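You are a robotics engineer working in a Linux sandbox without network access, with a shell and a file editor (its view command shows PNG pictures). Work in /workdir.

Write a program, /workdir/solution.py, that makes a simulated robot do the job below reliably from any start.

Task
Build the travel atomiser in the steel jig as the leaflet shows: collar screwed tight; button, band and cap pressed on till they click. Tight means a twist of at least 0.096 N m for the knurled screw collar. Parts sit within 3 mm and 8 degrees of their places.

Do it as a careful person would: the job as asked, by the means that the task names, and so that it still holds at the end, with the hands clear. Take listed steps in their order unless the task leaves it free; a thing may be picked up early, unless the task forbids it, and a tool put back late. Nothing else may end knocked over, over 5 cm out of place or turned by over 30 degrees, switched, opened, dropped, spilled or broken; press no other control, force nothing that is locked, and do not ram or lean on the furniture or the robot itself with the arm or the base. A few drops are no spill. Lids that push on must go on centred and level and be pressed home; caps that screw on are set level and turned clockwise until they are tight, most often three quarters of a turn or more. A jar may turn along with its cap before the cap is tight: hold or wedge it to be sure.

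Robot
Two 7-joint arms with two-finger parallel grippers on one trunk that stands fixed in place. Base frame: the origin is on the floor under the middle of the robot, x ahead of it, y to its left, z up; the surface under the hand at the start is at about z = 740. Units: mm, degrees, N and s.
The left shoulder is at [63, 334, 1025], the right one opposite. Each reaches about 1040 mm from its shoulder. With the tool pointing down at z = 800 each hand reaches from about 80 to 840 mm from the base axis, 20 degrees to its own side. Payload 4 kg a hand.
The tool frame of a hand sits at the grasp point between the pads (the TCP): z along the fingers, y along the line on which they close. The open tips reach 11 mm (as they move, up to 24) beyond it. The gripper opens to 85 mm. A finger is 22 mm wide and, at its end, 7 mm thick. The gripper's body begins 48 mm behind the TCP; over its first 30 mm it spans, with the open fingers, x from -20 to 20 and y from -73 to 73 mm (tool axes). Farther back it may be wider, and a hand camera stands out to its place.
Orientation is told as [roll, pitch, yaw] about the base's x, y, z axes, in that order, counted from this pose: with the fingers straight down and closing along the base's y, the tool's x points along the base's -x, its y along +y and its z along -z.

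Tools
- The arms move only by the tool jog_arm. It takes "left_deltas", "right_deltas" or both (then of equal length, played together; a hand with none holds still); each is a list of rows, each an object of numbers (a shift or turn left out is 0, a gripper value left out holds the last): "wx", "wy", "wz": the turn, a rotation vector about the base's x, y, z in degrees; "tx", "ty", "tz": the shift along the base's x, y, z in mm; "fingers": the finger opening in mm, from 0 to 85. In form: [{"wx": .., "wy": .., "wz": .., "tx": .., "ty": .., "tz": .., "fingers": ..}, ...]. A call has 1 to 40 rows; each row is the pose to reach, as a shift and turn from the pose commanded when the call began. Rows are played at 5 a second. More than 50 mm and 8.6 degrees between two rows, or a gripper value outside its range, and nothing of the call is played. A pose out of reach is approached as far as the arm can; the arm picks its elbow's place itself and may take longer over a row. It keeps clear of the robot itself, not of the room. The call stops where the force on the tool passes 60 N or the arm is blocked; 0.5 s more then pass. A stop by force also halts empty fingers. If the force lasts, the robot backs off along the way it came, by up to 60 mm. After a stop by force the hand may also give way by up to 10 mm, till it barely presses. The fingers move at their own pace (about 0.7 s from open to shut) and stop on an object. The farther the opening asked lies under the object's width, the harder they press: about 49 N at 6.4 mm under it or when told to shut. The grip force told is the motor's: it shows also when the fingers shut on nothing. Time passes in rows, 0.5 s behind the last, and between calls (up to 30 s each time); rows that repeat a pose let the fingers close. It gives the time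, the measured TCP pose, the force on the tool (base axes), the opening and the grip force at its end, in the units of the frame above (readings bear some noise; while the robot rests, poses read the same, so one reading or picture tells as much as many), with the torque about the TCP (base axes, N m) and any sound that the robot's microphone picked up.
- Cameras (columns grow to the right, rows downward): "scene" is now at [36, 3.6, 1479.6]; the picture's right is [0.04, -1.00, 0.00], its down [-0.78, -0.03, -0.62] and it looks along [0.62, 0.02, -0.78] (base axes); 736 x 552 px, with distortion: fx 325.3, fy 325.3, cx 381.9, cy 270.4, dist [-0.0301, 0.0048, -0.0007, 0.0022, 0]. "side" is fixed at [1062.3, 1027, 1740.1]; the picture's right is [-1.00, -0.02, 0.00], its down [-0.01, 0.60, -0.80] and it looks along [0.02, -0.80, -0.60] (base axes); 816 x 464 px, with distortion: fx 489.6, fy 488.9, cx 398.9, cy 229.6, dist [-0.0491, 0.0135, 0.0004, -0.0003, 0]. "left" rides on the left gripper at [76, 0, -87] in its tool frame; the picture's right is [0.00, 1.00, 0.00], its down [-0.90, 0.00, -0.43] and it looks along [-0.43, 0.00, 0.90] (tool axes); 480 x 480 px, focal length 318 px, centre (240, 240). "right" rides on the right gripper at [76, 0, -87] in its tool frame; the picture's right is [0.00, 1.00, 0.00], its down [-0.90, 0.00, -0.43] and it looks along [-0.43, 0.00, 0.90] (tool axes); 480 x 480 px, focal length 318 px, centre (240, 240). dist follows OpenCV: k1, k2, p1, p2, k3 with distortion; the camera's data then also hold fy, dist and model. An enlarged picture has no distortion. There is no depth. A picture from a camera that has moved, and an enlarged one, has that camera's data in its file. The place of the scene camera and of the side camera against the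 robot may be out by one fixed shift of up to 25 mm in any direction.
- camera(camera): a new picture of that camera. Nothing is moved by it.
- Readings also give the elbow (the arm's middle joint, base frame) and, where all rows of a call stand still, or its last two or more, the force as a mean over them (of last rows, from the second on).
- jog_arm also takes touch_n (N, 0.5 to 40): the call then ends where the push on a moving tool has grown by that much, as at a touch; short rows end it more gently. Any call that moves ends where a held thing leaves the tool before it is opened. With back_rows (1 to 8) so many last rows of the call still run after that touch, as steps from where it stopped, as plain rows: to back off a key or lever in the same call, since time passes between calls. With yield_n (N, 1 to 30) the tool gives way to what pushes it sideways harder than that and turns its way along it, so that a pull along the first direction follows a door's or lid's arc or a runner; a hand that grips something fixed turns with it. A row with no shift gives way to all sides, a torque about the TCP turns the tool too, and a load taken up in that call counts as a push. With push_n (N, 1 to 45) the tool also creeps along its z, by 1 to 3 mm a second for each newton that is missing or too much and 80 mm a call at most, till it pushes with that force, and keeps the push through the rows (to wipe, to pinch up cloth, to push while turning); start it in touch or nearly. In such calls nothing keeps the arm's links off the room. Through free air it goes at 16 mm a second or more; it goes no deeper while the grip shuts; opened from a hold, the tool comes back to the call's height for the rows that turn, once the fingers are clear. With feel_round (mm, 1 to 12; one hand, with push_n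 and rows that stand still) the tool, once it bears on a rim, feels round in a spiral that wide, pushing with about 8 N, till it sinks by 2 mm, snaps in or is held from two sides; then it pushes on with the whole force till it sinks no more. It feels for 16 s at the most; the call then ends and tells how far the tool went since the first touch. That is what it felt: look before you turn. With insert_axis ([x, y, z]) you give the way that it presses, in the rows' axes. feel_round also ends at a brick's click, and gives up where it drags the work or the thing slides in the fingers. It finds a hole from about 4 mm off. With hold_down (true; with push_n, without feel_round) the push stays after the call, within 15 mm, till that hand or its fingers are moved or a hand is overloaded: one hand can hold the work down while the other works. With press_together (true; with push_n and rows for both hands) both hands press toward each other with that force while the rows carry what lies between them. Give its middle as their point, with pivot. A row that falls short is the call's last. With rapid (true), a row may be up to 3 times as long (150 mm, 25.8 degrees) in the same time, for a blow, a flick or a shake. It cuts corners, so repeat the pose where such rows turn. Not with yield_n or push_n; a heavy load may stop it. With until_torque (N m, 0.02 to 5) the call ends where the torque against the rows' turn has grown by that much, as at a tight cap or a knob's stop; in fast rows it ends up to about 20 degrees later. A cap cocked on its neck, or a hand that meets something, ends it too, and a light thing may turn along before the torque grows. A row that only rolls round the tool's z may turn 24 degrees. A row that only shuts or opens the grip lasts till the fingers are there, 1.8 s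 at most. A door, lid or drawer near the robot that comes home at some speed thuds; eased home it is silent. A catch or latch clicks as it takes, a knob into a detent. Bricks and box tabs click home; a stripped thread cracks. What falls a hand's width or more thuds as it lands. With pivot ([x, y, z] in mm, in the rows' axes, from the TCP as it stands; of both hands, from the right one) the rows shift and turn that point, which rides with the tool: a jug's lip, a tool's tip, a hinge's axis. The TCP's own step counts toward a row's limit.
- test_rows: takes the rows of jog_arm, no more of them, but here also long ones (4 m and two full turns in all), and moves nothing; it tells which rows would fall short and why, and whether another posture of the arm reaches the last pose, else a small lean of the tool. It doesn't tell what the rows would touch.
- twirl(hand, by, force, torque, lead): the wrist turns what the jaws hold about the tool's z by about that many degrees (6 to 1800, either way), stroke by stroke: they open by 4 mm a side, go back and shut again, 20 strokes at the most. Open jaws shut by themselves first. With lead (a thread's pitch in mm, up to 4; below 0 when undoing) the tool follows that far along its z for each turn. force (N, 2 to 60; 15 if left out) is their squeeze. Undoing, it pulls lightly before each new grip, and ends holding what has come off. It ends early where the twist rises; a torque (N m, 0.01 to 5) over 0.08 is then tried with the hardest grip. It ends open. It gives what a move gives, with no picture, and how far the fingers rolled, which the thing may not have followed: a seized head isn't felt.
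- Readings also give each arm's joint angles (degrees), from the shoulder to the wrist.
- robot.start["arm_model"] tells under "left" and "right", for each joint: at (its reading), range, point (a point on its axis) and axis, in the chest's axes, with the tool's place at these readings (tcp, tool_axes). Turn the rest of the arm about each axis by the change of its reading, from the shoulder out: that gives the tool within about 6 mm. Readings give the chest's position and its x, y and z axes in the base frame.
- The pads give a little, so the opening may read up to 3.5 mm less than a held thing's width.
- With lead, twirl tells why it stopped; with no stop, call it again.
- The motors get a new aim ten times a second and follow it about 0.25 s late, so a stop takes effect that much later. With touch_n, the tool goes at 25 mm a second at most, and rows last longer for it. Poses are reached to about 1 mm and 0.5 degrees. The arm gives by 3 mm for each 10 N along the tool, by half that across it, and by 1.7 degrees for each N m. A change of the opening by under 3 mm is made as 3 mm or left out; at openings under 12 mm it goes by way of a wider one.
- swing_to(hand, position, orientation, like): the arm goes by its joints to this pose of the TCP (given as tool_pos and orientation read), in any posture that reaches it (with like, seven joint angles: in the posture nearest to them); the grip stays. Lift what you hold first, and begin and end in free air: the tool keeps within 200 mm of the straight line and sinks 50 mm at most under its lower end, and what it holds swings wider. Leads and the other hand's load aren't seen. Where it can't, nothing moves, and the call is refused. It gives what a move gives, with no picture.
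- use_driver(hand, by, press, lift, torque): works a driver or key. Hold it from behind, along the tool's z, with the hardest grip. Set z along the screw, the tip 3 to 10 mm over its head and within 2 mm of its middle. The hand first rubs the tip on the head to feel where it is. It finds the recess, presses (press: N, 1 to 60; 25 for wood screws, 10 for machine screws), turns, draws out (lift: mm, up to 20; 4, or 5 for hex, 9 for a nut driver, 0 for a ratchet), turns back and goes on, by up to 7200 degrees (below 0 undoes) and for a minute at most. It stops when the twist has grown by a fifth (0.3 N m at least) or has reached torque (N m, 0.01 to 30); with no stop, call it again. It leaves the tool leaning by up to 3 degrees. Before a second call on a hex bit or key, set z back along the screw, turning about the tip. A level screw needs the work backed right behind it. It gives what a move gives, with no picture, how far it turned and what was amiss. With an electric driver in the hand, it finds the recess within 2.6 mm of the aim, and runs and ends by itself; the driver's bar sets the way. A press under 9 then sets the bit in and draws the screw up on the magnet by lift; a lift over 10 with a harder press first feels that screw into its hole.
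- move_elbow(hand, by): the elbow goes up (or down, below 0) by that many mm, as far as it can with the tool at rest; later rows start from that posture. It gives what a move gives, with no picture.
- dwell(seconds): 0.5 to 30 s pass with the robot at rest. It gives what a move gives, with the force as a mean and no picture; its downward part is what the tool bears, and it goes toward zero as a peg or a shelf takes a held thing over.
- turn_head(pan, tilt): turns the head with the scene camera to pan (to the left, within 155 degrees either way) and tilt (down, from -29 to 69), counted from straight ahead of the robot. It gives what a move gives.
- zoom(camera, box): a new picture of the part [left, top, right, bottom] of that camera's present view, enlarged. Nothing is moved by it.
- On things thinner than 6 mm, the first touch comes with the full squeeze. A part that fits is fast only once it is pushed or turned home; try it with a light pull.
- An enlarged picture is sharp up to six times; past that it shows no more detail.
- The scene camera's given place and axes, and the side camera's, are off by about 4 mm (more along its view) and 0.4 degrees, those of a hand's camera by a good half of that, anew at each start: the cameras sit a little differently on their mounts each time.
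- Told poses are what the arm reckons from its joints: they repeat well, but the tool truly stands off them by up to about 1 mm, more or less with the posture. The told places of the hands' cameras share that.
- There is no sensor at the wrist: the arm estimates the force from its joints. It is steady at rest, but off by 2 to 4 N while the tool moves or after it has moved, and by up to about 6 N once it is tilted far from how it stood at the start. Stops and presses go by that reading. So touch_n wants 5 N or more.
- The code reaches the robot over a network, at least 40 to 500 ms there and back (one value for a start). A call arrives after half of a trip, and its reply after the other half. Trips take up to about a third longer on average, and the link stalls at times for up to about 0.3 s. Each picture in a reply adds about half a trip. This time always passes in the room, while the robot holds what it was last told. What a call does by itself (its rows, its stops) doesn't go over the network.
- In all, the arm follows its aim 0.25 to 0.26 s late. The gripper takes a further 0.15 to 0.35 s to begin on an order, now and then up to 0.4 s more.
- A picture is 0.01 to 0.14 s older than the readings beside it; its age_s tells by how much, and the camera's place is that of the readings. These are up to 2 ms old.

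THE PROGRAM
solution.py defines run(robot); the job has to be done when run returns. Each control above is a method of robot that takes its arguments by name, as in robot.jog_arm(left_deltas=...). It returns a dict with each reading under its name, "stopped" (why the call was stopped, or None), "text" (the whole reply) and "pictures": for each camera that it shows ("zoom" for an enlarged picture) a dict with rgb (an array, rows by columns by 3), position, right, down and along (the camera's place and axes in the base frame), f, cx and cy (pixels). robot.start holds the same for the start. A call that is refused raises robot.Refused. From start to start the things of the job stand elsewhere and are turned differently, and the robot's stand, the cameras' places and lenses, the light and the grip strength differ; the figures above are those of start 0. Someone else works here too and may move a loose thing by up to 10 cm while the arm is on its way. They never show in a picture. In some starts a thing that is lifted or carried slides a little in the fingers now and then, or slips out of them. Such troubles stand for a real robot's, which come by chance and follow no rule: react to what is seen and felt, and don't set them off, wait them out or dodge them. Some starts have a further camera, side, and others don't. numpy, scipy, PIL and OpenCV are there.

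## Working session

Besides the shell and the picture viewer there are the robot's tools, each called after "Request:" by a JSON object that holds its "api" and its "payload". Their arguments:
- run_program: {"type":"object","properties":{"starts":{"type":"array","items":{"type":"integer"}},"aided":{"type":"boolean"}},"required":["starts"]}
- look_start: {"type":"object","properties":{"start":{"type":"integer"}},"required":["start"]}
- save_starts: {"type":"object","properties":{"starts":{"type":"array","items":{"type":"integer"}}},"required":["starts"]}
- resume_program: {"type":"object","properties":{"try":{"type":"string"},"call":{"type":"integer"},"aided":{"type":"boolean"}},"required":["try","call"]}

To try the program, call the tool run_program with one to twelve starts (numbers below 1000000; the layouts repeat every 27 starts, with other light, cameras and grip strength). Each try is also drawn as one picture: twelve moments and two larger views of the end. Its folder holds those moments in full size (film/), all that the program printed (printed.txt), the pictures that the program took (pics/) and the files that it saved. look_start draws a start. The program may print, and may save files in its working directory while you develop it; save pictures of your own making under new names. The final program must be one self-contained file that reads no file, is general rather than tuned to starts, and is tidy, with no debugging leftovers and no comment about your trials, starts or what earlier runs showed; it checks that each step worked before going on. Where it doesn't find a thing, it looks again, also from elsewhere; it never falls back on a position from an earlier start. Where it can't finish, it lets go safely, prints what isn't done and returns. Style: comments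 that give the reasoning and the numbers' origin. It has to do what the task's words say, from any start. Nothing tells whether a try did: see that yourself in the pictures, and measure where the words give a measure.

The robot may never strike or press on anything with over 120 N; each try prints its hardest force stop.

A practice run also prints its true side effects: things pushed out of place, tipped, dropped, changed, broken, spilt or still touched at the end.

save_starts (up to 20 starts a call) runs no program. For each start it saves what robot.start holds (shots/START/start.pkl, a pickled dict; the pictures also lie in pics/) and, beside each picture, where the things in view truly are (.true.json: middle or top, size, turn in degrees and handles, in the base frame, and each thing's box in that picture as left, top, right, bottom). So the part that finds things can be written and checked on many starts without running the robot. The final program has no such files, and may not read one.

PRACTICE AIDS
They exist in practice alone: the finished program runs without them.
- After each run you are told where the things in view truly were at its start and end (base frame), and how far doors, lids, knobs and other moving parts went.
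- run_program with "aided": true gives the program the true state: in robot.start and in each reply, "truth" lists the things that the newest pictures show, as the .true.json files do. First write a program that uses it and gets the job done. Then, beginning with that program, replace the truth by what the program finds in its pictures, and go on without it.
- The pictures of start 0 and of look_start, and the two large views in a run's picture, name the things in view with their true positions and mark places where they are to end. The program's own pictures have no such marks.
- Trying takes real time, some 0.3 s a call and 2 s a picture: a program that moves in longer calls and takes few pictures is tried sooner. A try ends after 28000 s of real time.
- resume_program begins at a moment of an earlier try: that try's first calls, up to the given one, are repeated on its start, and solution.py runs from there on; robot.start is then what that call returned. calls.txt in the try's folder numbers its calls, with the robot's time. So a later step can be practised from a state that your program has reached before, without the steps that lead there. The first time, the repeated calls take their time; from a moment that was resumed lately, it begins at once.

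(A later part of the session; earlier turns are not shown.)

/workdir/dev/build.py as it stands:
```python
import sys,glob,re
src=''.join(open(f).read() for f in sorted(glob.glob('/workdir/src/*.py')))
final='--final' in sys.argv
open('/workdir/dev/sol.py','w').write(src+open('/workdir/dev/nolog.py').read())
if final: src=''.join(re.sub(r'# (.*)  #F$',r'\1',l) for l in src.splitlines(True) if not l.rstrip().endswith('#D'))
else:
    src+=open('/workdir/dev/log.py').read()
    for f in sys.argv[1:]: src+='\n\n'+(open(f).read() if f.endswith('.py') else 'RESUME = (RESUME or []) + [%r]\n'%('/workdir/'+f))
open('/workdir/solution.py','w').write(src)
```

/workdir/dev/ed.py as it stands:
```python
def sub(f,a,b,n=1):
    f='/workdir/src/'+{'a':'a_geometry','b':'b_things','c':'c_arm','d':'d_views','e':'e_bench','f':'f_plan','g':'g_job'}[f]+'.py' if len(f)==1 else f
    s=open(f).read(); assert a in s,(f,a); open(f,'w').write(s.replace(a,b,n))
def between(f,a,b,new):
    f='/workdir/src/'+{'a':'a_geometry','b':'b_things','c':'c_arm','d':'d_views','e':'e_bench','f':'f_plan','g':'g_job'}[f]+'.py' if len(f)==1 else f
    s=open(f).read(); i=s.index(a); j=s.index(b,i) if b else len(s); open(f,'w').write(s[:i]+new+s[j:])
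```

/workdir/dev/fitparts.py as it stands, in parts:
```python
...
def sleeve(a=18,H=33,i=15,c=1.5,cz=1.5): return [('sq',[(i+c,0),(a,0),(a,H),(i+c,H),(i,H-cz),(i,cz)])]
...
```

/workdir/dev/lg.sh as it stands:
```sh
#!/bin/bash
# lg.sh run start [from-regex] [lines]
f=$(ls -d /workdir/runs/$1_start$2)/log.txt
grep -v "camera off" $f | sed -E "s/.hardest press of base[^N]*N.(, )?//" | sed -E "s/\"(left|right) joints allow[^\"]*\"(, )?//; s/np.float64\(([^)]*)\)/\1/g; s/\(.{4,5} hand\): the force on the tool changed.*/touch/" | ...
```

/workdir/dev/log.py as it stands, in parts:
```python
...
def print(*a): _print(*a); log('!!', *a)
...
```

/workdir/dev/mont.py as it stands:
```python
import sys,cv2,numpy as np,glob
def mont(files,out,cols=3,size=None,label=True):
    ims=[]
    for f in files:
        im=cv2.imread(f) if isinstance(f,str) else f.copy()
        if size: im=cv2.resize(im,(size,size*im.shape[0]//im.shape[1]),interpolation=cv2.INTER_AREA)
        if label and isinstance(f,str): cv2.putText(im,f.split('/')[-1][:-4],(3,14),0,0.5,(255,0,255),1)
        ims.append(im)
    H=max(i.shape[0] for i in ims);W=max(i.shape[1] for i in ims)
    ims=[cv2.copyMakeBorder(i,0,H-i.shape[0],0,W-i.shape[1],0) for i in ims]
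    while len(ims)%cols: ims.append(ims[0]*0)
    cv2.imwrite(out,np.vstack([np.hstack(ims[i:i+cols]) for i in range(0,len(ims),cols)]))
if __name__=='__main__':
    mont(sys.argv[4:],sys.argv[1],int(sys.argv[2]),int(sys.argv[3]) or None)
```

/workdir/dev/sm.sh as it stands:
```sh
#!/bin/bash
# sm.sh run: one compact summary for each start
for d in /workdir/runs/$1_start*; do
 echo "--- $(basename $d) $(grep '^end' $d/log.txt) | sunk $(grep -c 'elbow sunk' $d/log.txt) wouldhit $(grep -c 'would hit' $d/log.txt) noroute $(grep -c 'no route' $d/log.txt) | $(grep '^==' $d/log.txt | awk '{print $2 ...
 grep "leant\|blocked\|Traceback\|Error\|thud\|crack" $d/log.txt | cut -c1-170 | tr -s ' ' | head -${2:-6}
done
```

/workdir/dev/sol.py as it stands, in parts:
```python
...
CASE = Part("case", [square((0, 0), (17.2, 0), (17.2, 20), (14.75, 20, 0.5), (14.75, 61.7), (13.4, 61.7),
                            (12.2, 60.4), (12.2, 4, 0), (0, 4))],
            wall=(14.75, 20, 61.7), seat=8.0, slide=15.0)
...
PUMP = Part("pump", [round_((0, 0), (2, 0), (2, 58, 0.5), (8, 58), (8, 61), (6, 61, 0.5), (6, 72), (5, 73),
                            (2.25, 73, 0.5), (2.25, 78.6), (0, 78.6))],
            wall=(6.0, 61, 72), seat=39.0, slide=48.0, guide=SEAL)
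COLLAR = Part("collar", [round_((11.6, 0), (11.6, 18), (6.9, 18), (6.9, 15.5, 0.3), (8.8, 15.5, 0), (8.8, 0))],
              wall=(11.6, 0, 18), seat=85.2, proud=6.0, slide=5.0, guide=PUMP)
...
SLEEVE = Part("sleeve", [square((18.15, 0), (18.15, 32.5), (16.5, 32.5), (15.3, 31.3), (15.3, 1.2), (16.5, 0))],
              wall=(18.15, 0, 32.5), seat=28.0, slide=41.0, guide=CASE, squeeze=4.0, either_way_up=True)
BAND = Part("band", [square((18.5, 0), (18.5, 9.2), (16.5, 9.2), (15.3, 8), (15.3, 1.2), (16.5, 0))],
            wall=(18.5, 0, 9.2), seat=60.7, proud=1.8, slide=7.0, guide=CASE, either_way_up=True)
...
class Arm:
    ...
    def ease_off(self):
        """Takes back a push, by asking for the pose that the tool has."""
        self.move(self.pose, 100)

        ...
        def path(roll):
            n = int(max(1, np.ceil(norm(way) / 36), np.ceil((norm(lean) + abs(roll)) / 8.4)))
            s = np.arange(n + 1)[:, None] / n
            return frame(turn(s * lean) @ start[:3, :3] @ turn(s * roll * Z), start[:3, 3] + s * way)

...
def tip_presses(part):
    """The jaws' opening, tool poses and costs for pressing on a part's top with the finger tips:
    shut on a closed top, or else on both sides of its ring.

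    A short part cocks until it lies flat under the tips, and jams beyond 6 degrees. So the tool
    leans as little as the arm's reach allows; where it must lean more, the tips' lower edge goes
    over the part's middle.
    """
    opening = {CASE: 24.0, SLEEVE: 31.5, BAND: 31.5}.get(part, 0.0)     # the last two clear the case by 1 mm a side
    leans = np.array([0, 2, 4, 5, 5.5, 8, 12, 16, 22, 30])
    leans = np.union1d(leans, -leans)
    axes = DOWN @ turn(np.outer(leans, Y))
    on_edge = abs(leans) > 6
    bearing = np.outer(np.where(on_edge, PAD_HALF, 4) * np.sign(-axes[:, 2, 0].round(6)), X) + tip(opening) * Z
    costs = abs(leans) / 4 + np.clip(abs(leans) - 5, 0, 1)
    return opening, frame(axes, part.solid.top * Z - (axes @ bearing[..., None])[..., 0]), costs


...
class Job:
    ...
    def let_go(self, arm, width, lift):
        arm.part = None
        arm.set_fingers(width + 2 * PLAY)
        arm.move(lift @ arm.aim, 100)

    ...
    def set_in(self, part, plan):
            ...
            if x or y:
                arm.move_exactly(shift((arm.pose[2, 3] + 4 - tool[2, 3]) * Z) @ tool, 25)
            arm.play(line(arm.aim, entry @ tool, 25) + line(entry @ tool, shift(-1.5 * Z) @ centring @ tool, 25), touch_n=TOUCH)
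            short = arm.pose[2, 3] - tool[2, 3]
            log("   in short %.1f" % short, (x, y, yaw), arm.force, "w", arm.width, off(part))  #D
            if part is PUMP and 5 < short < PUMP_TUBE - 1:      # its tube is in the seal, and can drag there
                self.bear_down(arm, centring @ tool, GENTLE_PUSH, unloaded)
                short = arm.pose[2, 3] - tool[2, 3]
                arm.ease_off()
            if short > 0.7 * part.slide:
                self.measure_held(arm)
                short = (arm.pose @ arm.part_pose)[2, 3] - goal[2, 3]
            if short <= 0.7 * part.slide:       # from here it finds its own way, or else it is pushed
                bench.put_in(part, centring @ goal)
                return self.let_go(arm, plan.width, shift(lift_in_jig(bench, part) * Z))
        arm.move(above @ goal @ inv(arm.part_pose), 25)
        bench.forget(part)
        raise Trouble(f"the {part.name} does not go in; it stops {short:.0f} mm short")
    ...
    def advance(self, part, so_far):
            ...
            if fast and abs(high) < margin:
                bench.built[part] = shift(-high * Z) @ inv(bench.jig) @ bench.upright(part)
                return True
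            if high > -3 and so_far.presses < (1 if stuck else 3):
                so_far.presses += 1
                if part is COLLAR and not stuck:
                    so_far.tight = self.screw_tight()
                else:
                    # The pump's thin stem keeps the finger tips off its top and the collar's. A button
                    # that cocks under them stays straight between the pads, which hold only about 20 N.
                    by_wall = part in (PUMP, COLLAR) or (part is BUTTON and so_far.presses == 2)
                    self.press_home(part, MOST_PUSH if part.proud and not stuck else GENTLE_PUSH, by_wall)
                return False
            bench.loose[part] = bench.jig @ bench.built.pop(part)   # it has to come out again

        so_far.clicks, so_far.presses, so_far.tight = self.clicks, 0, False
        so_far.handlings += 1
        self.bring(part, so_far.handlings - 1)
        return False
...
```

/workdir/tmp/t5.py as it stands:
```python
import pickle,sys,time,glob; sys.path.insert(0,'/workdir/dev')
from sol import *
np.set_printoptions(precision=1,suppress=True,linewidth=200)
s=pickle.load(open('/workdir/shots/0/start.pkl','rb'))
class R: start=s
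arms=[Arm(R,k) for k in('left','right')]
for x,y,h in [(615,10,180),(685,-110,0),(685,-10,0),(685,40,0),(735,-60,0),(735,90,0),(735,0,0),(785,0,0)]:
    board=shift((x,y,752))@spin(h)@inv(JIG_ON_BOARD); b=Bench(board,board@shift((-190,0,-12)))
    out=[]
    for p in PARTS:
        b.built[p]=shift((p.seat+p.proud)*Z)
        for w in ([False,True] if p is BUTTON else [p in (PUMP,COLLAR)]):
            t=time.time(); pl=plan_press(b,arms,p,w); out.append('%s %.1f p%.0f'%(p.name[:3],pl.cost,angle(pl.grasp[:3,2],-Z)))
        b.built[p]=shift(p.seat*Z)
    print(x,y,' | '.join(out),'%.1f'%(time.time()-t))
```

```bash
cd /workdir; dev/sm.sh 041; dev/lg.sh 041 13 '== sleeve' 60 190 | grep -v "press \["
```

```text
--- 041_start13 end call 687 t 1475 real 1964 cpu 310 | sunk 8 wouldhit 0 noroute 0 | cas2 via2 nec2 pum2 col3 but3 sle2 ban8 
 > 471 jog_arm ['heard: thud']
--- 041_start14 end call 623 t 1184 real 1697 cpu 141 | sunk 3 wouldhit 0 noroute 0 | cas2 via2 nec2 pum3 col3 but3 sle2 ban3 cap4 
--- 041_start15 end call 580 t 993 real 1509 cpu 138 | sunk 2 wouldhit 0 noroute 0 | cas2 via2 nec2 pum2 col3 but3 sle3 ban3 cap3 
 > 382 jog_arm ['heard: thud, thud', 'stopped in row 10 (left hand): the held thing left the tool; the commanded pose is now the measured one']
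--- 041_start16 end call 579 t 973 real 1426 cpu 107 | sunk 6 wouldhit 0 noroute 0 | cas2 via2 nec2 pum2 col3 but3 sle2 ban4 cap3 
--- 041_start19 end call 811 t 1383 real 1819 cpu 152 | sunk 6 wouldhit 0 noroute 5 | cas2 via2 nec2 pum2 col3 but3 sle7 ban3 cap3 
--- 041_start20 end call 587 t 993 real 1448 cpu 104 | sunk 5 wouldhit 0 noroute 0 | cas2 via2 nec2 pum2 col3 but3 sle2 ban4 cap3 
--- 041_start4 end call 563 t 979 real 1462 cpu 144 | sunk 4 wouldhit 0 noroute 0 | cas2 via2 nec2 pum2 col3 but3 sle2 ban4 cap3 
--- 041_start5 end call 671 t 1437 real 1919 cpu 319 | sunk 9 wouldhit 0 noroute 0 | cas2 via2 nec3 pum2 col3 but3 sle3 ban6 
--- 041_start6 end call 703 t 1141 real 1573 cpu 123 | sunk 3 wouldhit 5 noroute 1 | cas3 via2 nec2 pum3 col4 but4 sle2 ban3 cap3 
 > 286 jog_arm ['heard: thud', 'stopped in row 18 (left hand): the held thing left the tool; the commanded pose is now the measured one']
--- 041_start9 end call 660 t 1140 real 1637 cpu 124 | sunk 5 wouldhit 0 noroute 0 | cas2 via2 nec4 pum2 col3 but3 sle2 ban3 cap3 
== sleeve 0 call 377 t 746 real 1115 cpu 77
 examine 0.97 of [97.] moved [0.9 1.2 1. ] tilt 0.3 ERR [0.2 0.2 0.1] tilt 0
 plan jig sleeve 0.9 left w 36 pitch 30 [-4. 0. 38.5]
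 hover 0.99 305 [-0. 0.2 -0.2]
 grip short -0.2 w 36.0 [-0.6 -0.9 2. ]
 jig 0.87 962 [ 1.2 0. -0. ] -0.0
 case 0.96 273 [-0.3 -0.1 -0. ] -1.0
 held 0.98 299 [-0.1 0. 0.2] [-0.2 -1.1 0.1] w 36.0 ERR [ 0.7 -0.2 -0.6] tilt 0
 in short 0.4 (0, 0, 0) [ 1. -0.1 4.5] w 36.0 TRUE [686.0, -10.0] [780.0, 813.0] tilt 0 yaw 89.0
== sleeve 0 call 406 t 806 real 1193 cpu 83
 examine 0.99 of [99.] moved [-0. -0.3 0.9] tilt 0.1 ERR [-0.1 -0.3 0.3] tilt 0 IN [-0. -0.3 0.9] -1.0
== band 0 call 415 t 823 real 1209 cpu 84
 elbow sunk 28
 examine 0.96 of [96.] moved [-0.1 -0. -0.2] tilt 0.1 ERR [ 0.5 -0.9 0.1] tilt 0
 plan jig band 1.0 right w 37 pitch 8 [ 3.1 0. 25.4]
 hover 0.96 419 [-0. 0. -0.2]
 grip short 0.3 w 36.7 [-0.5 -0.5 1.9]
 jig 0.74 1207 [-0.5 -0.3 -0. ] 0.2
 case 0.90 207 [-0.4 -0.1 -0. ] -1.1
 held 0.97 423 [ 0.2 -0. 1.3] [ 0.1 -0.7 -0. ] w 36.7 ERR [-0.6 -0.3 -1.3] tilt 0
 in short -0.3 (0, 0, 0) [-1. 0. 0.3] w 36.7 TRUE [685.0, -10.0] [814.0, 824.0] tilt 1 yaw 179.0
== band 0 call 444 t 878 real 1270 cpu 86
 examine 0.99 of [99.] moved [ 0. -0.1 0.5] tilt 0.5 ERR [ 0.4 -0.4 -0.3] tilt 0 IN [ 0. -0. 2.3] -0.8
 plan press band 1.8 right w 32 pitch 4 [ 2.3 -0. 33. ]
 jig 0.75 1259 [-0.2 0.1 0. ] 0.1
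 case 0.84 191 [-0.1 0.1 -0. ] -1.2
 vial 0.86 95 [ 0.1 -0. -0. ] 0.5
 neck seal 0.00 0 [ 0.2 -0.1 -0. ] -0.0
 pump 0.49 20 [0.5 0.1 0. ] -0.0
 collar 0.99 119 [0.1 0.1 0. ] -0.0
 button 0.94 95 [ 0.3 0. -0. ] -0.0
 sleeve 0.63 107 [-0.2 0.1 -0. ] -1.1
 band 0.95 311 [ 0.1 -0.2 2.3] -1.0
 > 466 jog_arm ['stopped in row 2 (right hand): the held thing left the tool; the commanded pose is now the measured one']
 pressed short 0.4 [-2.2 -0.9 8.2] 1 TRUE [686.0, -14.0] [813.0, 832.0] tilt 15 yaw 179.0
== band 0 call 469 t 918 real 1347 cpu 88
 > 471 jog_arm ['heard: thud']
 examine 0.85 of [72. 69. 70. 85.] moved [ 1. -0.3 -41.5] tilt 6.4 ERR [-0.7 79.2 21.2] tilt 0
 plan jig band inf
!! At the band: there is no way to take hold of the band.
== band 1 call 479 t 934 real 1399 cpu 118
 elbow sunk 35
survey: board 0.9212311344027116 [ 0.1 -0.2 0. ]
parts cap [ 512. -208. 763.] t80 ERR [ 0.2 -0.7 -0.4] tilt 78 | band [686. -9. 776.] t17 ERR [-0.5 80.6 19.7] tilt 0 MISSING []
 elbow sunk 16
 examine 0.83 of [83.] moved [ 0.1 -0.3 0.6] tilt 16.1 ERR [-0.5 80.3 20.3] tilt 0
 plan jig band inf
!! At the band: there is no way to take hold of the band.
== band 2 call 524 t 1042 real 1519 cpu 154
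survey: board 0.9174059769147842 [-0.1 -0.2 0. ]
parts band [686. -9. 774.] t21 ERR [-1.4 80.6 18. ] tilt 0 | cap [ 512. -208. 763.] t80 ERR [-0.1 -0.6 -0.2] tilt 78 MISSING []
 examine 0.89 of [89.] moved [-0.3 0.3 0.6] tilt 20.1 ERR [-1.7 80.9 18.6] tilt 0
 plan jig band inf
```

View /workdir/runs/041_start13/film.png

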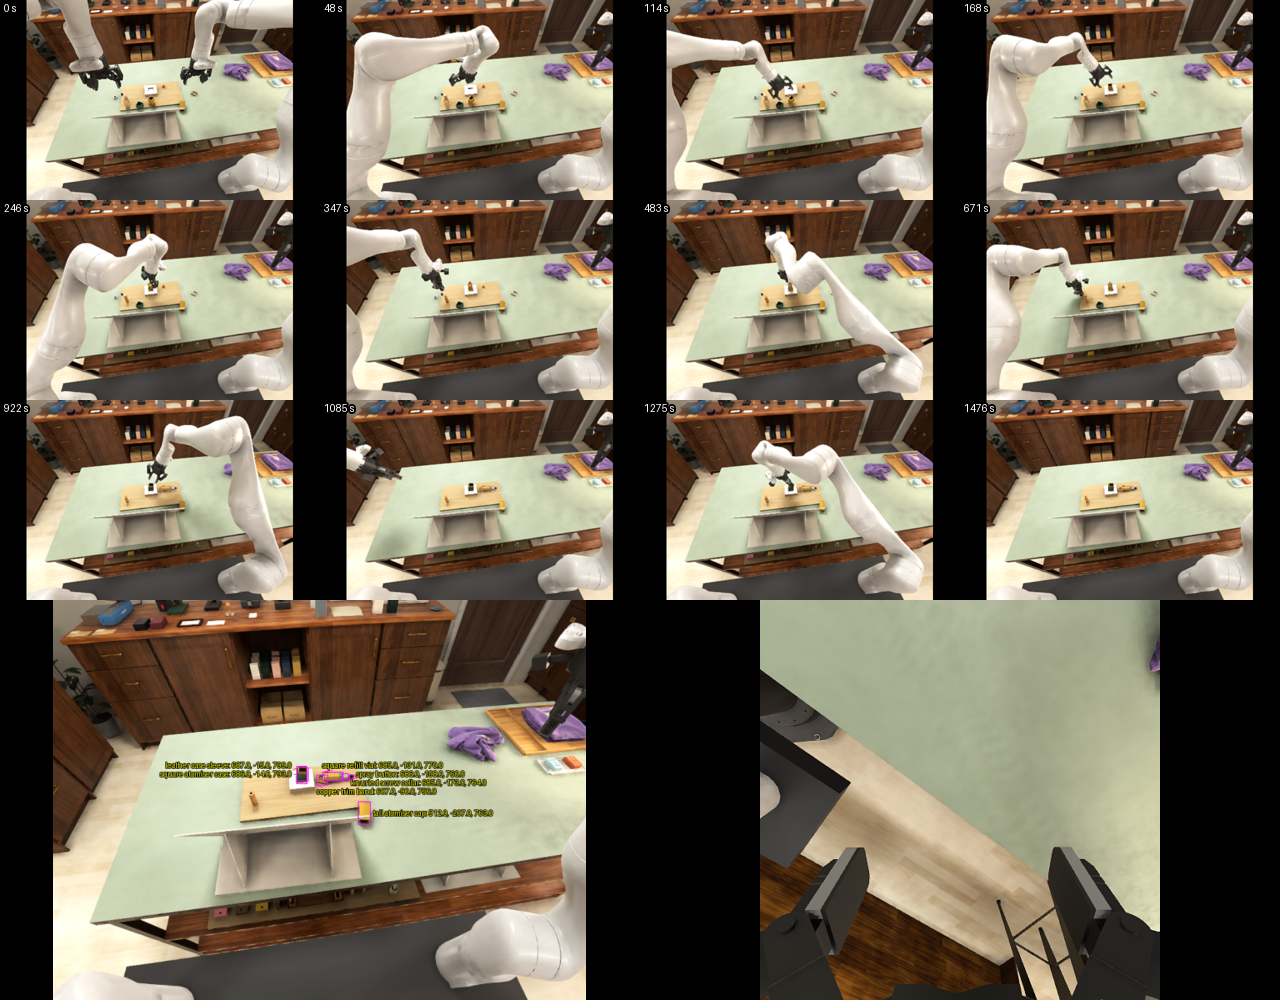

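```bash
cd /workdir; grep -A12 "band 0.95 311" runs/041_start13/log.txt | cut -c1-220 | tr -s ' '; sed -n 458,474p runs/041_start13/calls.txt | cut -c1-100; ls runs/041_start13 | grep -E "k0[67]" | paste -sd' '; for d in runs/041_start{4,9,15,16,20}; do echo $d;  grep -A22 "plan press band" $d/log.txt | grep -E "plan press|press \[|pressed" | cut -c1-150 | tr -s ' '; done
```

```text
 band 0.95 311 [ 0.1 -0.2 2.3] -1.0
 press [0.7 0.3 1.7] z 7.7 [0.1 0.1] [ 0.1 0.1 -0.4]
 press [0.3 0.2 4.3] z 7.4 [-0.1 -0.1] [ 0.1 -0. -3.1]
 press [-0.5 -0.1 6.7] z 7.0 [-0.5 -0.5] [-0.4 -0.4 -5.7]
 press [-0.4 0.1 9.7] z 6.8 [-0.6 -0.6] [-0.9 -1. -8.5]
 press [ 0.1 0. 12.6] z 6.7 [-0.6 -0.6] [ -1.4 -1.6 -11.4]
 press [ 0.4 -1. 11.4] z 2.5 [-0.4 0.9] [ -1.8 -0.8 -10.2]
 press [ 1.4 0.1 16.5] z 5.0 [-0.5 -1.3] [ -2.1 -2.4 -15.7]
 > 466 jog_arm ['stopped in row 2 (right hand): the held thing left the tool; the commanded pose is now the measured one']
 pressed short 0.4 [-2.2 -0.9 8.2] 1 TRUE [686.0, -14.0] [813.0, 832.0] tilt 15 yaw 179.0
== band 0 call 469 t 918 real 1347 cpu 88
 > 471 jog_arm ['heard: thud']
 examine 0.85 of [72. 69. 70. 85.] moved [ 1. -0.3 -41.5] tilt 6.4 ERR [-0.7 79.2 21.2] tilt 0
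458 898.3 s jog_arm
459 901.9 s jog_arm
460 903.1 s jog_arm
461 904.4 s jog_arm
462 905.6 s jog_arm
463 906.8 s jog_arm
464 908.7 s jog_arm
465 909.9 s jog_arm
466 912.6 s jog_arm
467 913.6 s jog_arm
468 916.3 s jog_arm
469 918.1 s jog_arm
470 918.6 s test_rows
471 922.2 s jog_arm
472 924.1 s jog_arm
473 925.5 s jog_arm
474 925.9 s zoom
k060_stack.jpg k061_held_sleeve.jpg k062_examine_sleeve.jpg k063_examine_sleeve.jpg k064_examine_band.jpg k065_examine_band.jpg k066_hover_band.jpg k067_stack.jpg k068_held_band.jpg k069_examine_band.jpg k070_examine_band.jpg k071_stack.jpg k072_examine_band.jpg k073_examine_band.jpg k074_survey.jpg k075_survey.jpg k076_survey.jpg k077_survey.jpg k078_survey.jpg k079_survey.jpg
runs/041_start4
 plan press band 1.1 left w 32 pitch 0 [ 0. 0. 32.8]
 press [-0.2 0.3 1.2] z 7.8 [ 0.9 -0.6] [ 1. -0.6 0.3]
 press [-0.4 -0.2 3.5] z 6.6 [-0.8 0.3] [ 0.2 -0.4 -1.5]
 press [ 0. -0.7 6. ] z 6.4 [-0.6 0.1] [-0.4 -0.3 -4.3]
 press [-1. 0.4 9.6] z 6.2 [-0.9 0.4] [-1.2 0. -7.1]
 press [-0.5 0. 13.2] z 6.0 [-0.7 0.3] [-2. 0.4 -9.9]
 press [ 0. -0.8 16.5] z 5.9 [-0.4 0.3] [ -2.3 0.6 -12.8]
 press [-0.7 -0.4 19.8] z 5.7 [-0.4 0.4] [ -2.7 0.9 -15.6]
 press [-1.4 0.1 22.2] z 5.6 [-0.7 0.5] [ -3.4 1.4 -18.5]
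 press [-1.1 -0.4 25.1] z 5.4 [-0.9 0.5] [ -4.4 1.8 -21.3]
 pressed short -0.3 [ 0.2 -0.6 28.4] 2 TRUE [685.0, 40.0] [813.0, 823.0] tilt 1 yaw -90.0
runs/041_start9
 plan press band 2.6 left w 32 pitch 5 [ 1.9 -0. 33. ]
 press [-0.8 1.3 2.1] z 7.7 [-0.1 0.6] [ 0.1 0.5 -1. ]
 press [-1.2 0.9 4.4] z 7.5 [-0.3 0.5] [-0.3 1.2 -3.8]
 press [-0.9 0.4 7.4] z 7.3 [-0.2 0.5] [-0.6 1.7 -6.6]
 press [-1.5 0.7 10.6] z 7.0 [-0.4 0.5] [-1. 2.2 -9.3]
 press [-1.3 -0.4 13.3] z 6.9 [-0.2 0.4] [ -1.3 2.6 -12.2]
 press [-2.2 -0.1 16.5] z 6.7 [-0.4 0.4] [ -1.7 3. -15. ]
 press [-2.4 -0.3 18.8] z 6.2 [-0.2 0.5] [ -2.1 3.4 -17.5]
 press [-3. 0.2 22.3] z 5.9 [-0.4 0.5] [ -2.7 3.9 -20.2]
 press [-1.6 -0.4 25.8] z 5.8 [-0.2 0.3] [ -3.2 4.2 -23.1]
 pressed short 1.0 [-4. -2.8 29.6] 2 TRUE [736.0, 91.0] [813.0, 823.0] tilt 1 yaw -2.0
runs/041_start15
 plan press band 2.6 left w 32 pitch 5 [ 1.9 -0. 33. ]
 press [-1. -0.8 2.1] z 8.0 [-0.8 0.6] [-0.7 0.5 -0.5]
 press [-1.4 0. 3.9] z 7.8 [-0.4 0.3] [-1.1 0.7 -3.3]
 press [-2.3 -0.4 6.4] z 7.2 [0.1 0.1] [-1.1 0.9 -5.7]
 press [-3. -0.3 10. ] z 7.1 [-0.2 0.2] [-1.5 1. -8.6]
 press [-2. -0.3 13.8] z 6.9 [-0.3 0.3] [ -2. 1.2 -11.4]
 press [-2.8 0.7 15.3] z 6.4 [-0.3 0.4] [ -2.5 1.6 -13.9]
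 press [-0.1 0.4 18.7] z 6.7 [-0.1 0.1] [ -2.8 1.7 -17.2]
 pressed short 0.5 [-2.7 0.5 20.8] 2 TRUE [736.0, 89.0] [813.0, 823.0] tilt 1 yaw 89.0
runs/041_start16
 plan press band 1.1 left w 32 pitch 0 [ 0. 0. 32.8]
 press [0.1 0.7 2.5] z 7.4 [-0.2 -0.1] [-0.2 -0.2 -0.2]
 press [-0.7 0.9 5.3] z 7.2 [-0.5 0.2] [-0.7 0.1 -3. ]
 press [-0.2 0.6 8.3] z 6.9 [-0.5 0.2] [-1.2 0.3 -5.7]
 press [-0.4 0.9 10.8] z 6.6 [-0.6 0.5] [-1.8 0.9 -8.4]
 press [ 0.1 0.5 13.9] z 6.5 [-0.5 0.5] [ -2.3 1.4 -11.3]
 press [-0.1 0.1 17.4] z 6.3 [-0.5 0.4] [ -2.7 1.8 -14.1]
 press [ 0. 0.1 20.7] z 6.1 [-0.6 1.2] [ -3.2 2.9 -16.9]
 press [-0.1 -0.4 23.5] z 6.1 [-0.7 0.7] [ -3.9 3.6 -19.9]
 pressed short 0.2 [ 0. -1.9 25.7] 2 TRUE [685.0, 41.0] [813.0, 823.0] tilt 1 yaw -1.0
runs/041_start20
 plan press band 0.7 right w 32 pitch 0 [ 0. 0. 32.8]
 press [0.6 0.8 1.1] z 7.0 [-0.1 -0.4] [-0.2 -0.4 -0.3]
 press [-0.2 0.3 4.6] z 6.8 [-0.3 -0.5] [-0.3 -0.8 -3.1]
 press [0.3 0.8 7.8] z 6.7 [-0.3 -0.4] [-0.5 -1.1 -6. ]
 press [-0.8 0.3 11.3] z 6.5 [-0.5 -0.4] [-1. -1.4 -8.8]
 press [-0.7 0.8 15. ] z 6.0 [-0.4 -0.4] [ -1.4 -1.7 -11.3]
 press [-1.3 0.6 17.4] z 5.9 [-0.6 -0.4] [ -2. -2. -14.2]
 press [-1.1 0.3 20.9] z 5.8 [-0.3 -0.4] [ -2.4 -2.3 -17.1]
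 press [-1.1 0.7 23.7] z 5.6 [-0.6 -0.3] [ -3.1 -2.6 -19.9]
 pressed short 0.3 [-2.4 -0.4 25.4] 2 TRUE [686.0, -60.0] [813.0, 822.0] tilt 0 yaw -3.0
```

```bash
cd /workdir; cat > solution.py <<'E'
import numpy as np, cv2
def run(robot):
    def snap(tag):
        r=robot.zoom(camera='right',box=[120,200,360,440]); cv2.imwrite('z%s_r.png'%tag,r['pictures']['zoom']['rgb'][:,:,::-1])
        print(tag,r['right_tool_pos'],r['right_orientation'],r['right_contact_force'],r['right_grip_width'],r['right_gripper_force'])
        for t in r.get('truth',[]):
            if t['name'].split()[-1] in('band','case','sleeve','vial'): print('   ',t['name'].split()[-1],t['centre'],t['foot_top_z'],t['tilt'],t['yaw'])
    snap('0')
    for k,(x,y) in enumerate([(-.6,-.6),(-.4,.8),(-.4,-1.3)]):
        r=robot.jog_arm(right_deltas=[dict(tx=x,ty=y,tz=-3)]*2); print([l for l in r['text'].splitlines() if l.startswith(('heard','stopp'))])
        snap(str(k+1))
E
```

```text
(no output)
```

Request:
{"api": "resume_program", "payload": {"try": "041_start13", "call": 463, "aided": true}}

```text
start 13: the program crashed; ended at 907 s after 1 calls; force stops 0; side effects: spray kit band is still touched; picture: runs/042_start13/film.png
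truly, at the start (base frame, mm): square atomiser case middle [572.0, -7.0, 783.0], turned -40.0 degrees; square refill vial middle [572.0, 157.0, 792.0], turned -112.0 degrees; neck seal middle [715.0, -110.0, 764.0], turned 90.0 degrees; atomiser pump middle [610.0, 160.0, 795.0], turned 90.0 degrees; leather case sleeve middle [558.0, 74.0, 768.0], turned 149.0 degrees; knurled screw collar middle [668.0, 251.0, 749.0], turned -76.0 degrees; spray button middle [683.0, 202.0, 759.0], turned 132.0 degrees; copper trim band middle [623.0, -327.0, 744.0], turned -133.0 degrees; tall atomiser cap middle [512.0, -208.0, 763.0], turned 180.0 degrees; atomiser leaflet middle [402.0, 54.0, 873.0], turned 89.0 degrees; atomiser parts board middle [655.0, -10.0, 777.0], turned 90.0 degrees; steel atomiser jig middle [685.0, -10.0, 764.0], turned 90.0 degrees
truly, at the end (base frame, mm): square atomiser case middle [686.0, -10.0, 791.0], turned 89.0 degrees; square refill vial middle [686.0, -10.0, 804.0], turned -90.0 degrees; atomiser pump middle [686.0, -10.0, 830.0], turned 139.0 degrees; leather case sleeve middle [686.0, -10.0, 796.0], turned 89.0 degrees; knurled screw collar middle [686.0, -10.0, 846.0], turned -85.0 degrees; spray button middle [686.0, -10.0, 871.0], turned -165.0 degrees; copper trim band middle [686.0, -10.0, 819.0], turned 179.0 degrees; tall atomiser cap middle [512.0, -208.0, 763.0], turned 176.0 degrees; steel atomiser jig middle [685.0, -10.0, 764.0], turned 90.0 degrees; atomiser parts board middle [655.0, -10.0, 777.0], turned 90.0 degrees; atomiser leaflet middle [402.0, 54.0, 873.0], turned 89.0 degrees; slate alembic stand middle [720.0, -10.0, 486.0], turned 90.0 degrees; alembic parts board middle [730.0, -10.0, 474.0], turned 90.0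 degrees; glass spirit burner middle [825.0, -30.0, 453.0], turned 90.0 degrees; slotted iron stove middle [825.0, -205.0, 469.0], turned 90.0 degrees
Traceback (most recent call last):
  File "solution.py", line 8, in run
    snap('0')
    ~~~~^^^^^
  File "solution.py", line 5, in snap
    print(tag,r['right_tool_pos'],r['right_orientation'],r['right_contact_force'],r['right_grip_width'],r['right_gripper_force'])
              ~^^^^^^^^^^^^^^^^^^
KeyError: 'right_tool_pos'
```

```bash
cd /workdir; cat > solution.py <<'E'
import numpy as np, cv2
def run(robot):
    def snap(tag,m):
        print(tag,[m.get(k) for k in ('right_tool_pos','right_orientation','right_contact_force','right_grip_width','right_gripper_force')])
        r=robot.zoom(camera='right',box=[140,220,340,420]); cv2.imwrite('z%s_r.png'%tag,r['pictures']['zoom']['rgb'][:,:,::-1])
        for t in r.get('truth',[]):
            if t['name'].split()[-1] in('band','case','sleeve'): print('   ',t['name'].split()[-1],t['centre'],t['foot_top_z'],t['tilt'],t['yaw'])
    snap('0',robot.start)
    for k,(x,y) in enumerate([(-.6,-.6),(-.4,.8),(-.4,-1.3)]):
        r=robot.jog_arm(right_deltas=[dict(tx=x,ty=y,tz=-3)]*2); print([l for l in r['text'].splitlines() if l.startswith(('heard','stopp'))])
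        snap(str(k+1),r)
E
```

```text
(no output)
```

Request:
{"api": "resume_program", "payload": {"try": "041_start13", "call": 463, "aided": true}}

```text
start 13: the program ran to its end; ended at 913 s after 7 calls; force stops 0; side effects: spray kit case is still touched; spray kit band is still touched; picture: runs/043_start13/film.png
truly, at the start (base frame, mm): square atomiser case middle [572.0, -7.0, 783.0], turned -40.0 degrees; square refill vial middle [572.0, 157.0, 792.0], turned -112.0 degrees; neck seal middle [715.0, -110.0, 764.0], turned 90.0 degrees; atomiser pump middle [610.0, 160.0, 795.0], turned 90.0 degrees; leather case sleeve middle [558.0, 74.0, 768.0], turned 149.0 degrees; knurled screw collar middle [668.0, 251.0, 749.0], turned -76.0 degrees; spray button middle [683.0, 202.0, 759.0], turned 132.0 degrees; copper trim band middle [623.0, -327.0, 744.0], turned -133.0 degrees; tall atomiser cap middle [512.0, -208.0, 763.0], turned 180.0 degrees; atomiser leaflet middle [402.0, 54.0, 873.0], turned 89.0 degrees; atomiser parts board middle [655.0, -10.0, 777.0], turned 90.0 degrees; steel atomiser jig middle [685.0, -10.0, 764.0], turned 90.0 degrees
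truly, at the end (base frame, mm): square atomiser case middle [686.0, -10.0, 791.0], turned 89.0 degrees; square refill vial middle [686.0, -10.0, 804.0], turned -89.0 degrees; atomiser pump middle [687.0, -10.0, 830.0], turned 139.0 degrees; leather case sleeve middle [686.0, -10.0, 796.0], turned 89.0 degrees; knurled screw collar middle [686.0, -10.0, 846.0], turned -85.0 degrees; spray button middle [686.0, -10.0, 871.0], turned -165.0 degrees; copper trim band middle [686.0, -11.0, 818.0], turned 180.0 degrees; tall atomiser cap middle [512.0, -207.0, 763.0], turned 170.0 degrees; steel atomiser jig middle [685.0, -10.0, 764.0], turned 90.0 degrees; atomiser parts board middle [655.0, -10.0, 777.0], turned 90.0 degrees; atomiser leaflet middle [402.0, 54.0, 873.0], turned 89.0 degrees; slate alembic stand middle [720.0, -10.0, 486.0], turned 90.0 degrees; alembic parts board middle [730.0, -10.0, 474.0], turned 90.0 degrees; glass spirit burner middle [825.0, -30.0, 453.0], turned 90.0 degrees; slotted iron stove middle [825.0, -205.0, 469.0], turned 90.0 degrees
0 [[688.0, -10.0, 846.6], [-0.4, 4.4, 179.3], [-0.8, 0.1, 10.2], 32.4, 2.5]
    case [686.0, -10.0, 791.0] [760.0, 822.0] 0 89.0
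    sleeve [686.0, -10.0, 796.0] [780.0, 813.0] 0 89.0
    band [686.0, -10.0, 819.0] [814.0, 824.0] 1 179.0
[]
1 [[687.8, -9.9, 846.0], [-0.4, 4.4, 179.3], [-0.8, -0.3, 13.0], 32.4, 3.9]
    case [686.0, -10.0, 791.0] [760.0, 822.0] 0 89.0
    sleeve [686.0, -10.0, 796.0] [780.0, 813.0] 0 89.0
    band [686.0, -10.0, 819.0] [813.0, 824.0] 3 179.0
[]
2 [[687.9, -8.4, 845.8], [-0.5, 4.6, 179.4], [-0.7, -0.8, 15.7], 30.5, 4.4]
    case [686.0, -10.0, 791.0] [760.0, 822.0] 0 89.0
    sleeve [686.0, -10.0, 796.0] [780.0, 813.0] 0 89.0
    band [686.0, -11.0, 818.0] [813.0, 824.0] 2 180.0
[]
3 [[687.9, -8.8, 845.4], [-0.6, 4.8, 179.4], [-1.0, -0.6, 18.2], 30.5, 3.9]
    case [686.0, -10.0, 791.0] [760.0, 822.0] 0 89.0
    sleeve [686.0, -10.0, 796.0] [780.0, 813.0] 0 89.0
    band [686.0, -11.0, 818.0] [813.0, 824.0] 3 180.0
```

```bash
cd /workdir; python dev/mont.py tmp/m.png 3 420 runs/043_start13/z0_r.png runs/043_start13/z2_r.png runs/043_start13/z3_r.png
```

```text
(no output)
```

View /workdir/tmp/m.png

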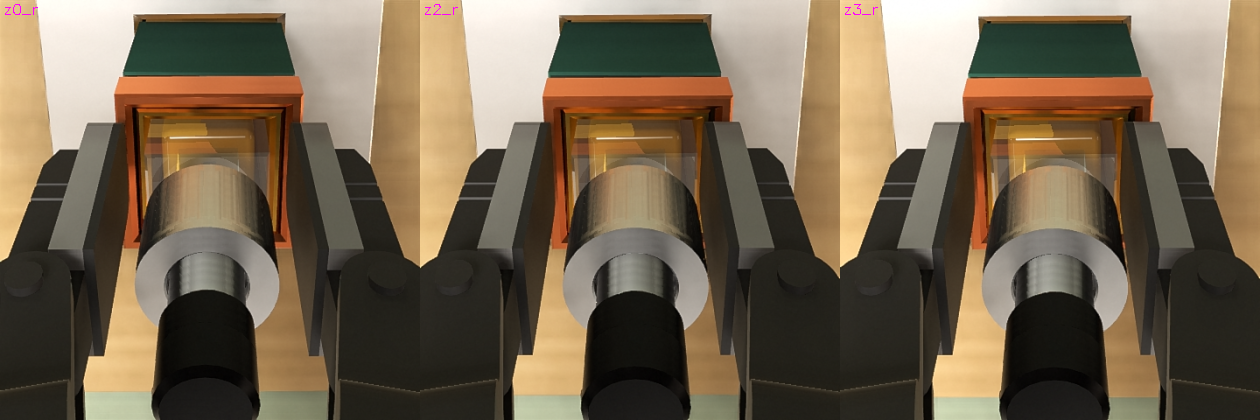

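```bash
cd /workdir; export OMP_NUM_THREADS=1 OPENBLAS_NUM_THREADS=1; python - <<'E'
import sys; sys.path.insert(0,'dev')
from ed import *
sub('f',"opening = {CASE: 24.0, SLEEVE: 31.5, BAND: 31.5}.get(part, 0.0)     # the last two clear the case by 1 mm a side",
"opening = {CASE: 24.0, BAND: 28.0}.get(part, 0.0)   # the latter clears the vial by 2.4 mm a side")
sub('g','''                    # The pump's thin stem keeps the finger tips off its top and the collar's. A button
                    # that cocks under them stays straight between the pads, which hold only about 20 N.
                    by_wall = part in (PUMP, COLLAR) or''','''                    # The finger tips find too little room on top of the pump, the collar and the sleeve. A
                    # button that cocks under them stays straight between the pads, which hold only about 20 N.
                    by_wall = part in (PUMP, COLLAR, SLEEVE) or''')
sub('g','''            arm.ease_off()
        self.let_go(arm, plan.width, lift)''','''            arm.ease_off()
        self.let_go(arm, part.width if plan.width else 0, lift)     # wide enough for a tip that has slid off a ring''')
E
python dev/build.py; python tmp/t5.py;  dev/lg.sh 041 5 '== band' 14 190; dev/lg.sh 041 19 '== sleeve' 40 250;
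```

```text
615 10 cas 0.0 p0 | via 0.0 p0 | nec 0.0 p0 | pum 0.4 p12 | col 0.0 p0 | but 0.0 p0 | but 0.0 p4 | sle inf p30 | ban 0.7 p0 | cap 0.0 p0 0.1
685 -110 cas 0.0 p0 | via 0.0 p0 | nec 0.0 p0 | pum 0.4 p12 | col 0.0 p0 | but 0.0 p0 | but 0.0 p4 | sle inf p30 | ban 0.7 p0 | cap 0.0 p0 0.1
685 -10 cas 0.8 p0 | via 1.1 p0 | nec 1.2 p0 | pum 0.4 p12 | col 0.1 p12 | but 1.5 p4 | but 0.1 p8 | sle inf p30 | ban 2.2 p4 | cap 1.6 p5 0.1
685 40 cas 0.2 p0 | via 0.4 p0 | nec 0.4 p0 | pum 0.4 p12 | col 0.0 p4 | but 0.9 p0 | but 0.1 p8 | sle inf p30 | ban 1.5 p0 | cap 1.0 p0 0.1
735 -60 cas 2.1 p5 | via 2.3 p5 | nec 2.4 p5 | pum 0.4 p12 | col 0.1 p12 | but 3.5 p5 | but 0.1 p16 | sle inf p30 | ban 4.2 p5 | cap 4.1 p12 0.0
735 90 cas 1.6 p4 | via 1.7 p5 | nec 1.8 p5 | pum 0.4 p12 | col 0.1 p12 | but 2.3 p5 | but 0.1 p16 | sle inf p30 | ban 2.9 p5 | cap 2.4 p5 0.0
735 0 cas 4.6 p12 | via 4.5 p12 | nec 4.6 p12 | pum 0.5 p16 | col 0.1 p16 | but 5.0 p12 | but 0.1 p16 | sle inf p30 | ban 5.9 p16 | cap 5.1 p16 0.0
785 0 cas 6.7 p22 | via 6.6 p22 | nec 6.6 p22 | pum 0.9 p30 | col 0.6 p30 | but 6.8 p22 | but 0.4 p30 | sle inf p30 | ban 8.0 p22 | cap 6.9 p22 0.0
== band 0 call 465 t 908 real 1303 cpu 101
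 elbow sunk 18
 examine 0.84 of [84.] moved [-0.2 -0.2 0.7] tilt 2.2 ERR [144.7 259.9 33.7] tilt 0
 plan jig band inf
!! At the band: there is no way to take hold of the band.
== band 1 call 475 t 931 real 1352 cpu 129
survey: board 0.902967601732276 [-1. -0.7 -0. ]
parts cap [530. 151. 764.] t103 ERR [ 0.3 0.3 -2.5] tilt 105 | band [685. -9. 778.] t3 ERR [144.1 260.1 33.6] tilt 0 MISSING []
 examine 0.91 of [91.] moved [ 0.8 -0.1 -0. ] tilt 3.7 ERR [145. 260. 33.6] tilt 0
 plan jig band inf
!! At the band: there is no way to take hold of the band.
== band 2 call 511 t 1016 real 1456 cpu 163
 elbow sunk 48
survey: board 0.891395204058947 [-0.5 0.5 0. ]
== sleeve 0 call 356 t 654 real 1011 cpu 78
 examine 0.95 of [95.] moved [ 0.3 -0.8 1. ] tilt 0.1 ERR [ 0.9 -1.3 0.2] tilt 0
 plan jig sleeve 1.0 right w 36 pitch 30 [-4. 0. 38.5]
 hover 0.96 329 [-0.3 0.4 -0.3]
 grip short -1.2 w 35.8 [-1.1 -1. 2.6]
 no route right [ 11.7 65.1 -4.3 44.2 -9.9 97. -27.8] (96.85072583377382, 33.21599413449756) (47.19397711004222, -126.70181874144741)
 > 375 jog_arm ['right hand out of reach, approached as far as the arm can: row 6 (row 6: joint 6 at its end (1 is at the shoulder); short by 23.0 mm and 0.0 degrees)']
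!! At the sleeve: the right arm cannot rise.
== sleeve 1 call 375 t 693 real 1055 cpu 83
 held 0.98 297 [ 0.5 -0.1 0. ] [-0.2 -1. -0.3] w 35.8 ERR [-0.2 -0.6 -0.4] tilt 0
 set down short 1.8 [-0.1 -0.6 4.1]
survey: board 0.8221201055357491 [ 0.3 -0. 0. ]
parts cap [628. -26. 768.] t90 ERR [ 0.7 -0.9 -0.9] tilt 90 | band [ 690. -323. 745.] t5 ERR [ 0.9 -1.3 1.4] tilt 0 | sleeve [ 569. -138. 755.] t2 ERR [ 0.3 -0.6 -0.9] tilt 0 MISSING []
 examine 0.96 of [96.] moved [0.7 0.4 0.9] tilt 0.1 ERR [ 1. -0.2 0. ] tilt 0
 plan jig sleeve 1.0 right w 36 pitch 30 [-4. 0. 38.5]
 hover 0.94 306 [-0.4 -0.1 -0.3]
 grip short -0.0 w 35.8 [ 0.5 -1.6 0.9]
 no route right [ 7.8 66.6 -16.3 42.9 -0.7 97.2 -31.9] (97.1046841364422, 33.1961073012177) (46.99273587629731, -127.21042492060778)
 > 433 jog_arm ['right hand out of reach, approached as far as the arm can: row 6 (row 6: joint 6 at its end (1 is at the shoulder); short by 28.0 mm and 0.0 degrees)']
!! At the sleeve: the right arm cannot rise.
== sleeve 2 call 433 t 783 real 1159 cpu 93
 held 0.95 277 [-0.4 -0.1 -0. ] [-0.5 -0.6 -0.1] w 35.8 ERR [-0. -0.6 -0. ] tilt 1
 set down short 1.9 [-1. -2.1 3.3]
survey: board 0.8466563928841704 [ 0.3 -0.8 0. ]
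parts cap [627. -26. 768.] t89 ERR [ 0.2 -1. -0.8] tilt 90 | band [ 690. -324. 745.] t4 ERR [ 0.9 -1.9 1.5] tilt 0 | sleeve [ 571. -138. 755.] t1 ERR [ 0.9 -1.1 -0.7] tilt 0 MISSING []
 examine 0.95 of [95.] moved [0.5 0.7 0.9] tilt 0.1 ERR [ 1.4 -0.4 0.2] tilt 0
 plan jig sleeve 1.0 right w 36 pitch 30 [-4. 0. 38.5]
 hover 0.91 343 [-0.5 0.3 -0.2]
 grip short 0.1 w 35.8 [ 0.7 -1.1 -0.4]
 no route right [ 7.7 66.9 -17.5 42.2 0.5 97.7 -32.7] (97.63515381696074, 32.892240650471) (46.97716047260505, -127.24183520986071)
 > 489 jog_arm ['right hand out of reach, approached as far as the arm can: row 6 (row 6: joint 6 at its end (1 is at the shoulder); short by 26.0 mm and 1.0 degrees)']
!! At the sleeve: the right arm cannot rise.
== sleeve 3 call 489 t 872 real 1263 cpu 103
 held 0.95 305 [-0.4 -0.1 0.2] [ 0.2 0.2 -0.1] w 35.8 ERR [ 0.8 -0.6 -0.8] tilt 0
 set down short 2.0 [-0.7 -2.2 4. ]
 elbow sunk 17
survey: board 0.8232475073274476 [-0.4 0.4 0. ]
parts cap [627. -26. 768.] t90 ERR [ 0.3 -0.8 -1.1] tilt 90 | band [ 690. -324. 745.] t3 ERR [ 0.7 -2. 0.8] tilt 0 | sleeve [ 572. -138. 756.] t0 ERR [ 0.6 -1.1 0.5] tilt 0 MISSING []
 examine 0.96 of [96.] moved [ 0.5 0.4 -0.5] tilt 0.1 ERR [ 1.1 -0.8 -0.1] tilt 0
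 plan jig sleeve 1.0 right w 36 pitch 30 [-4. 0. 38.5]
```

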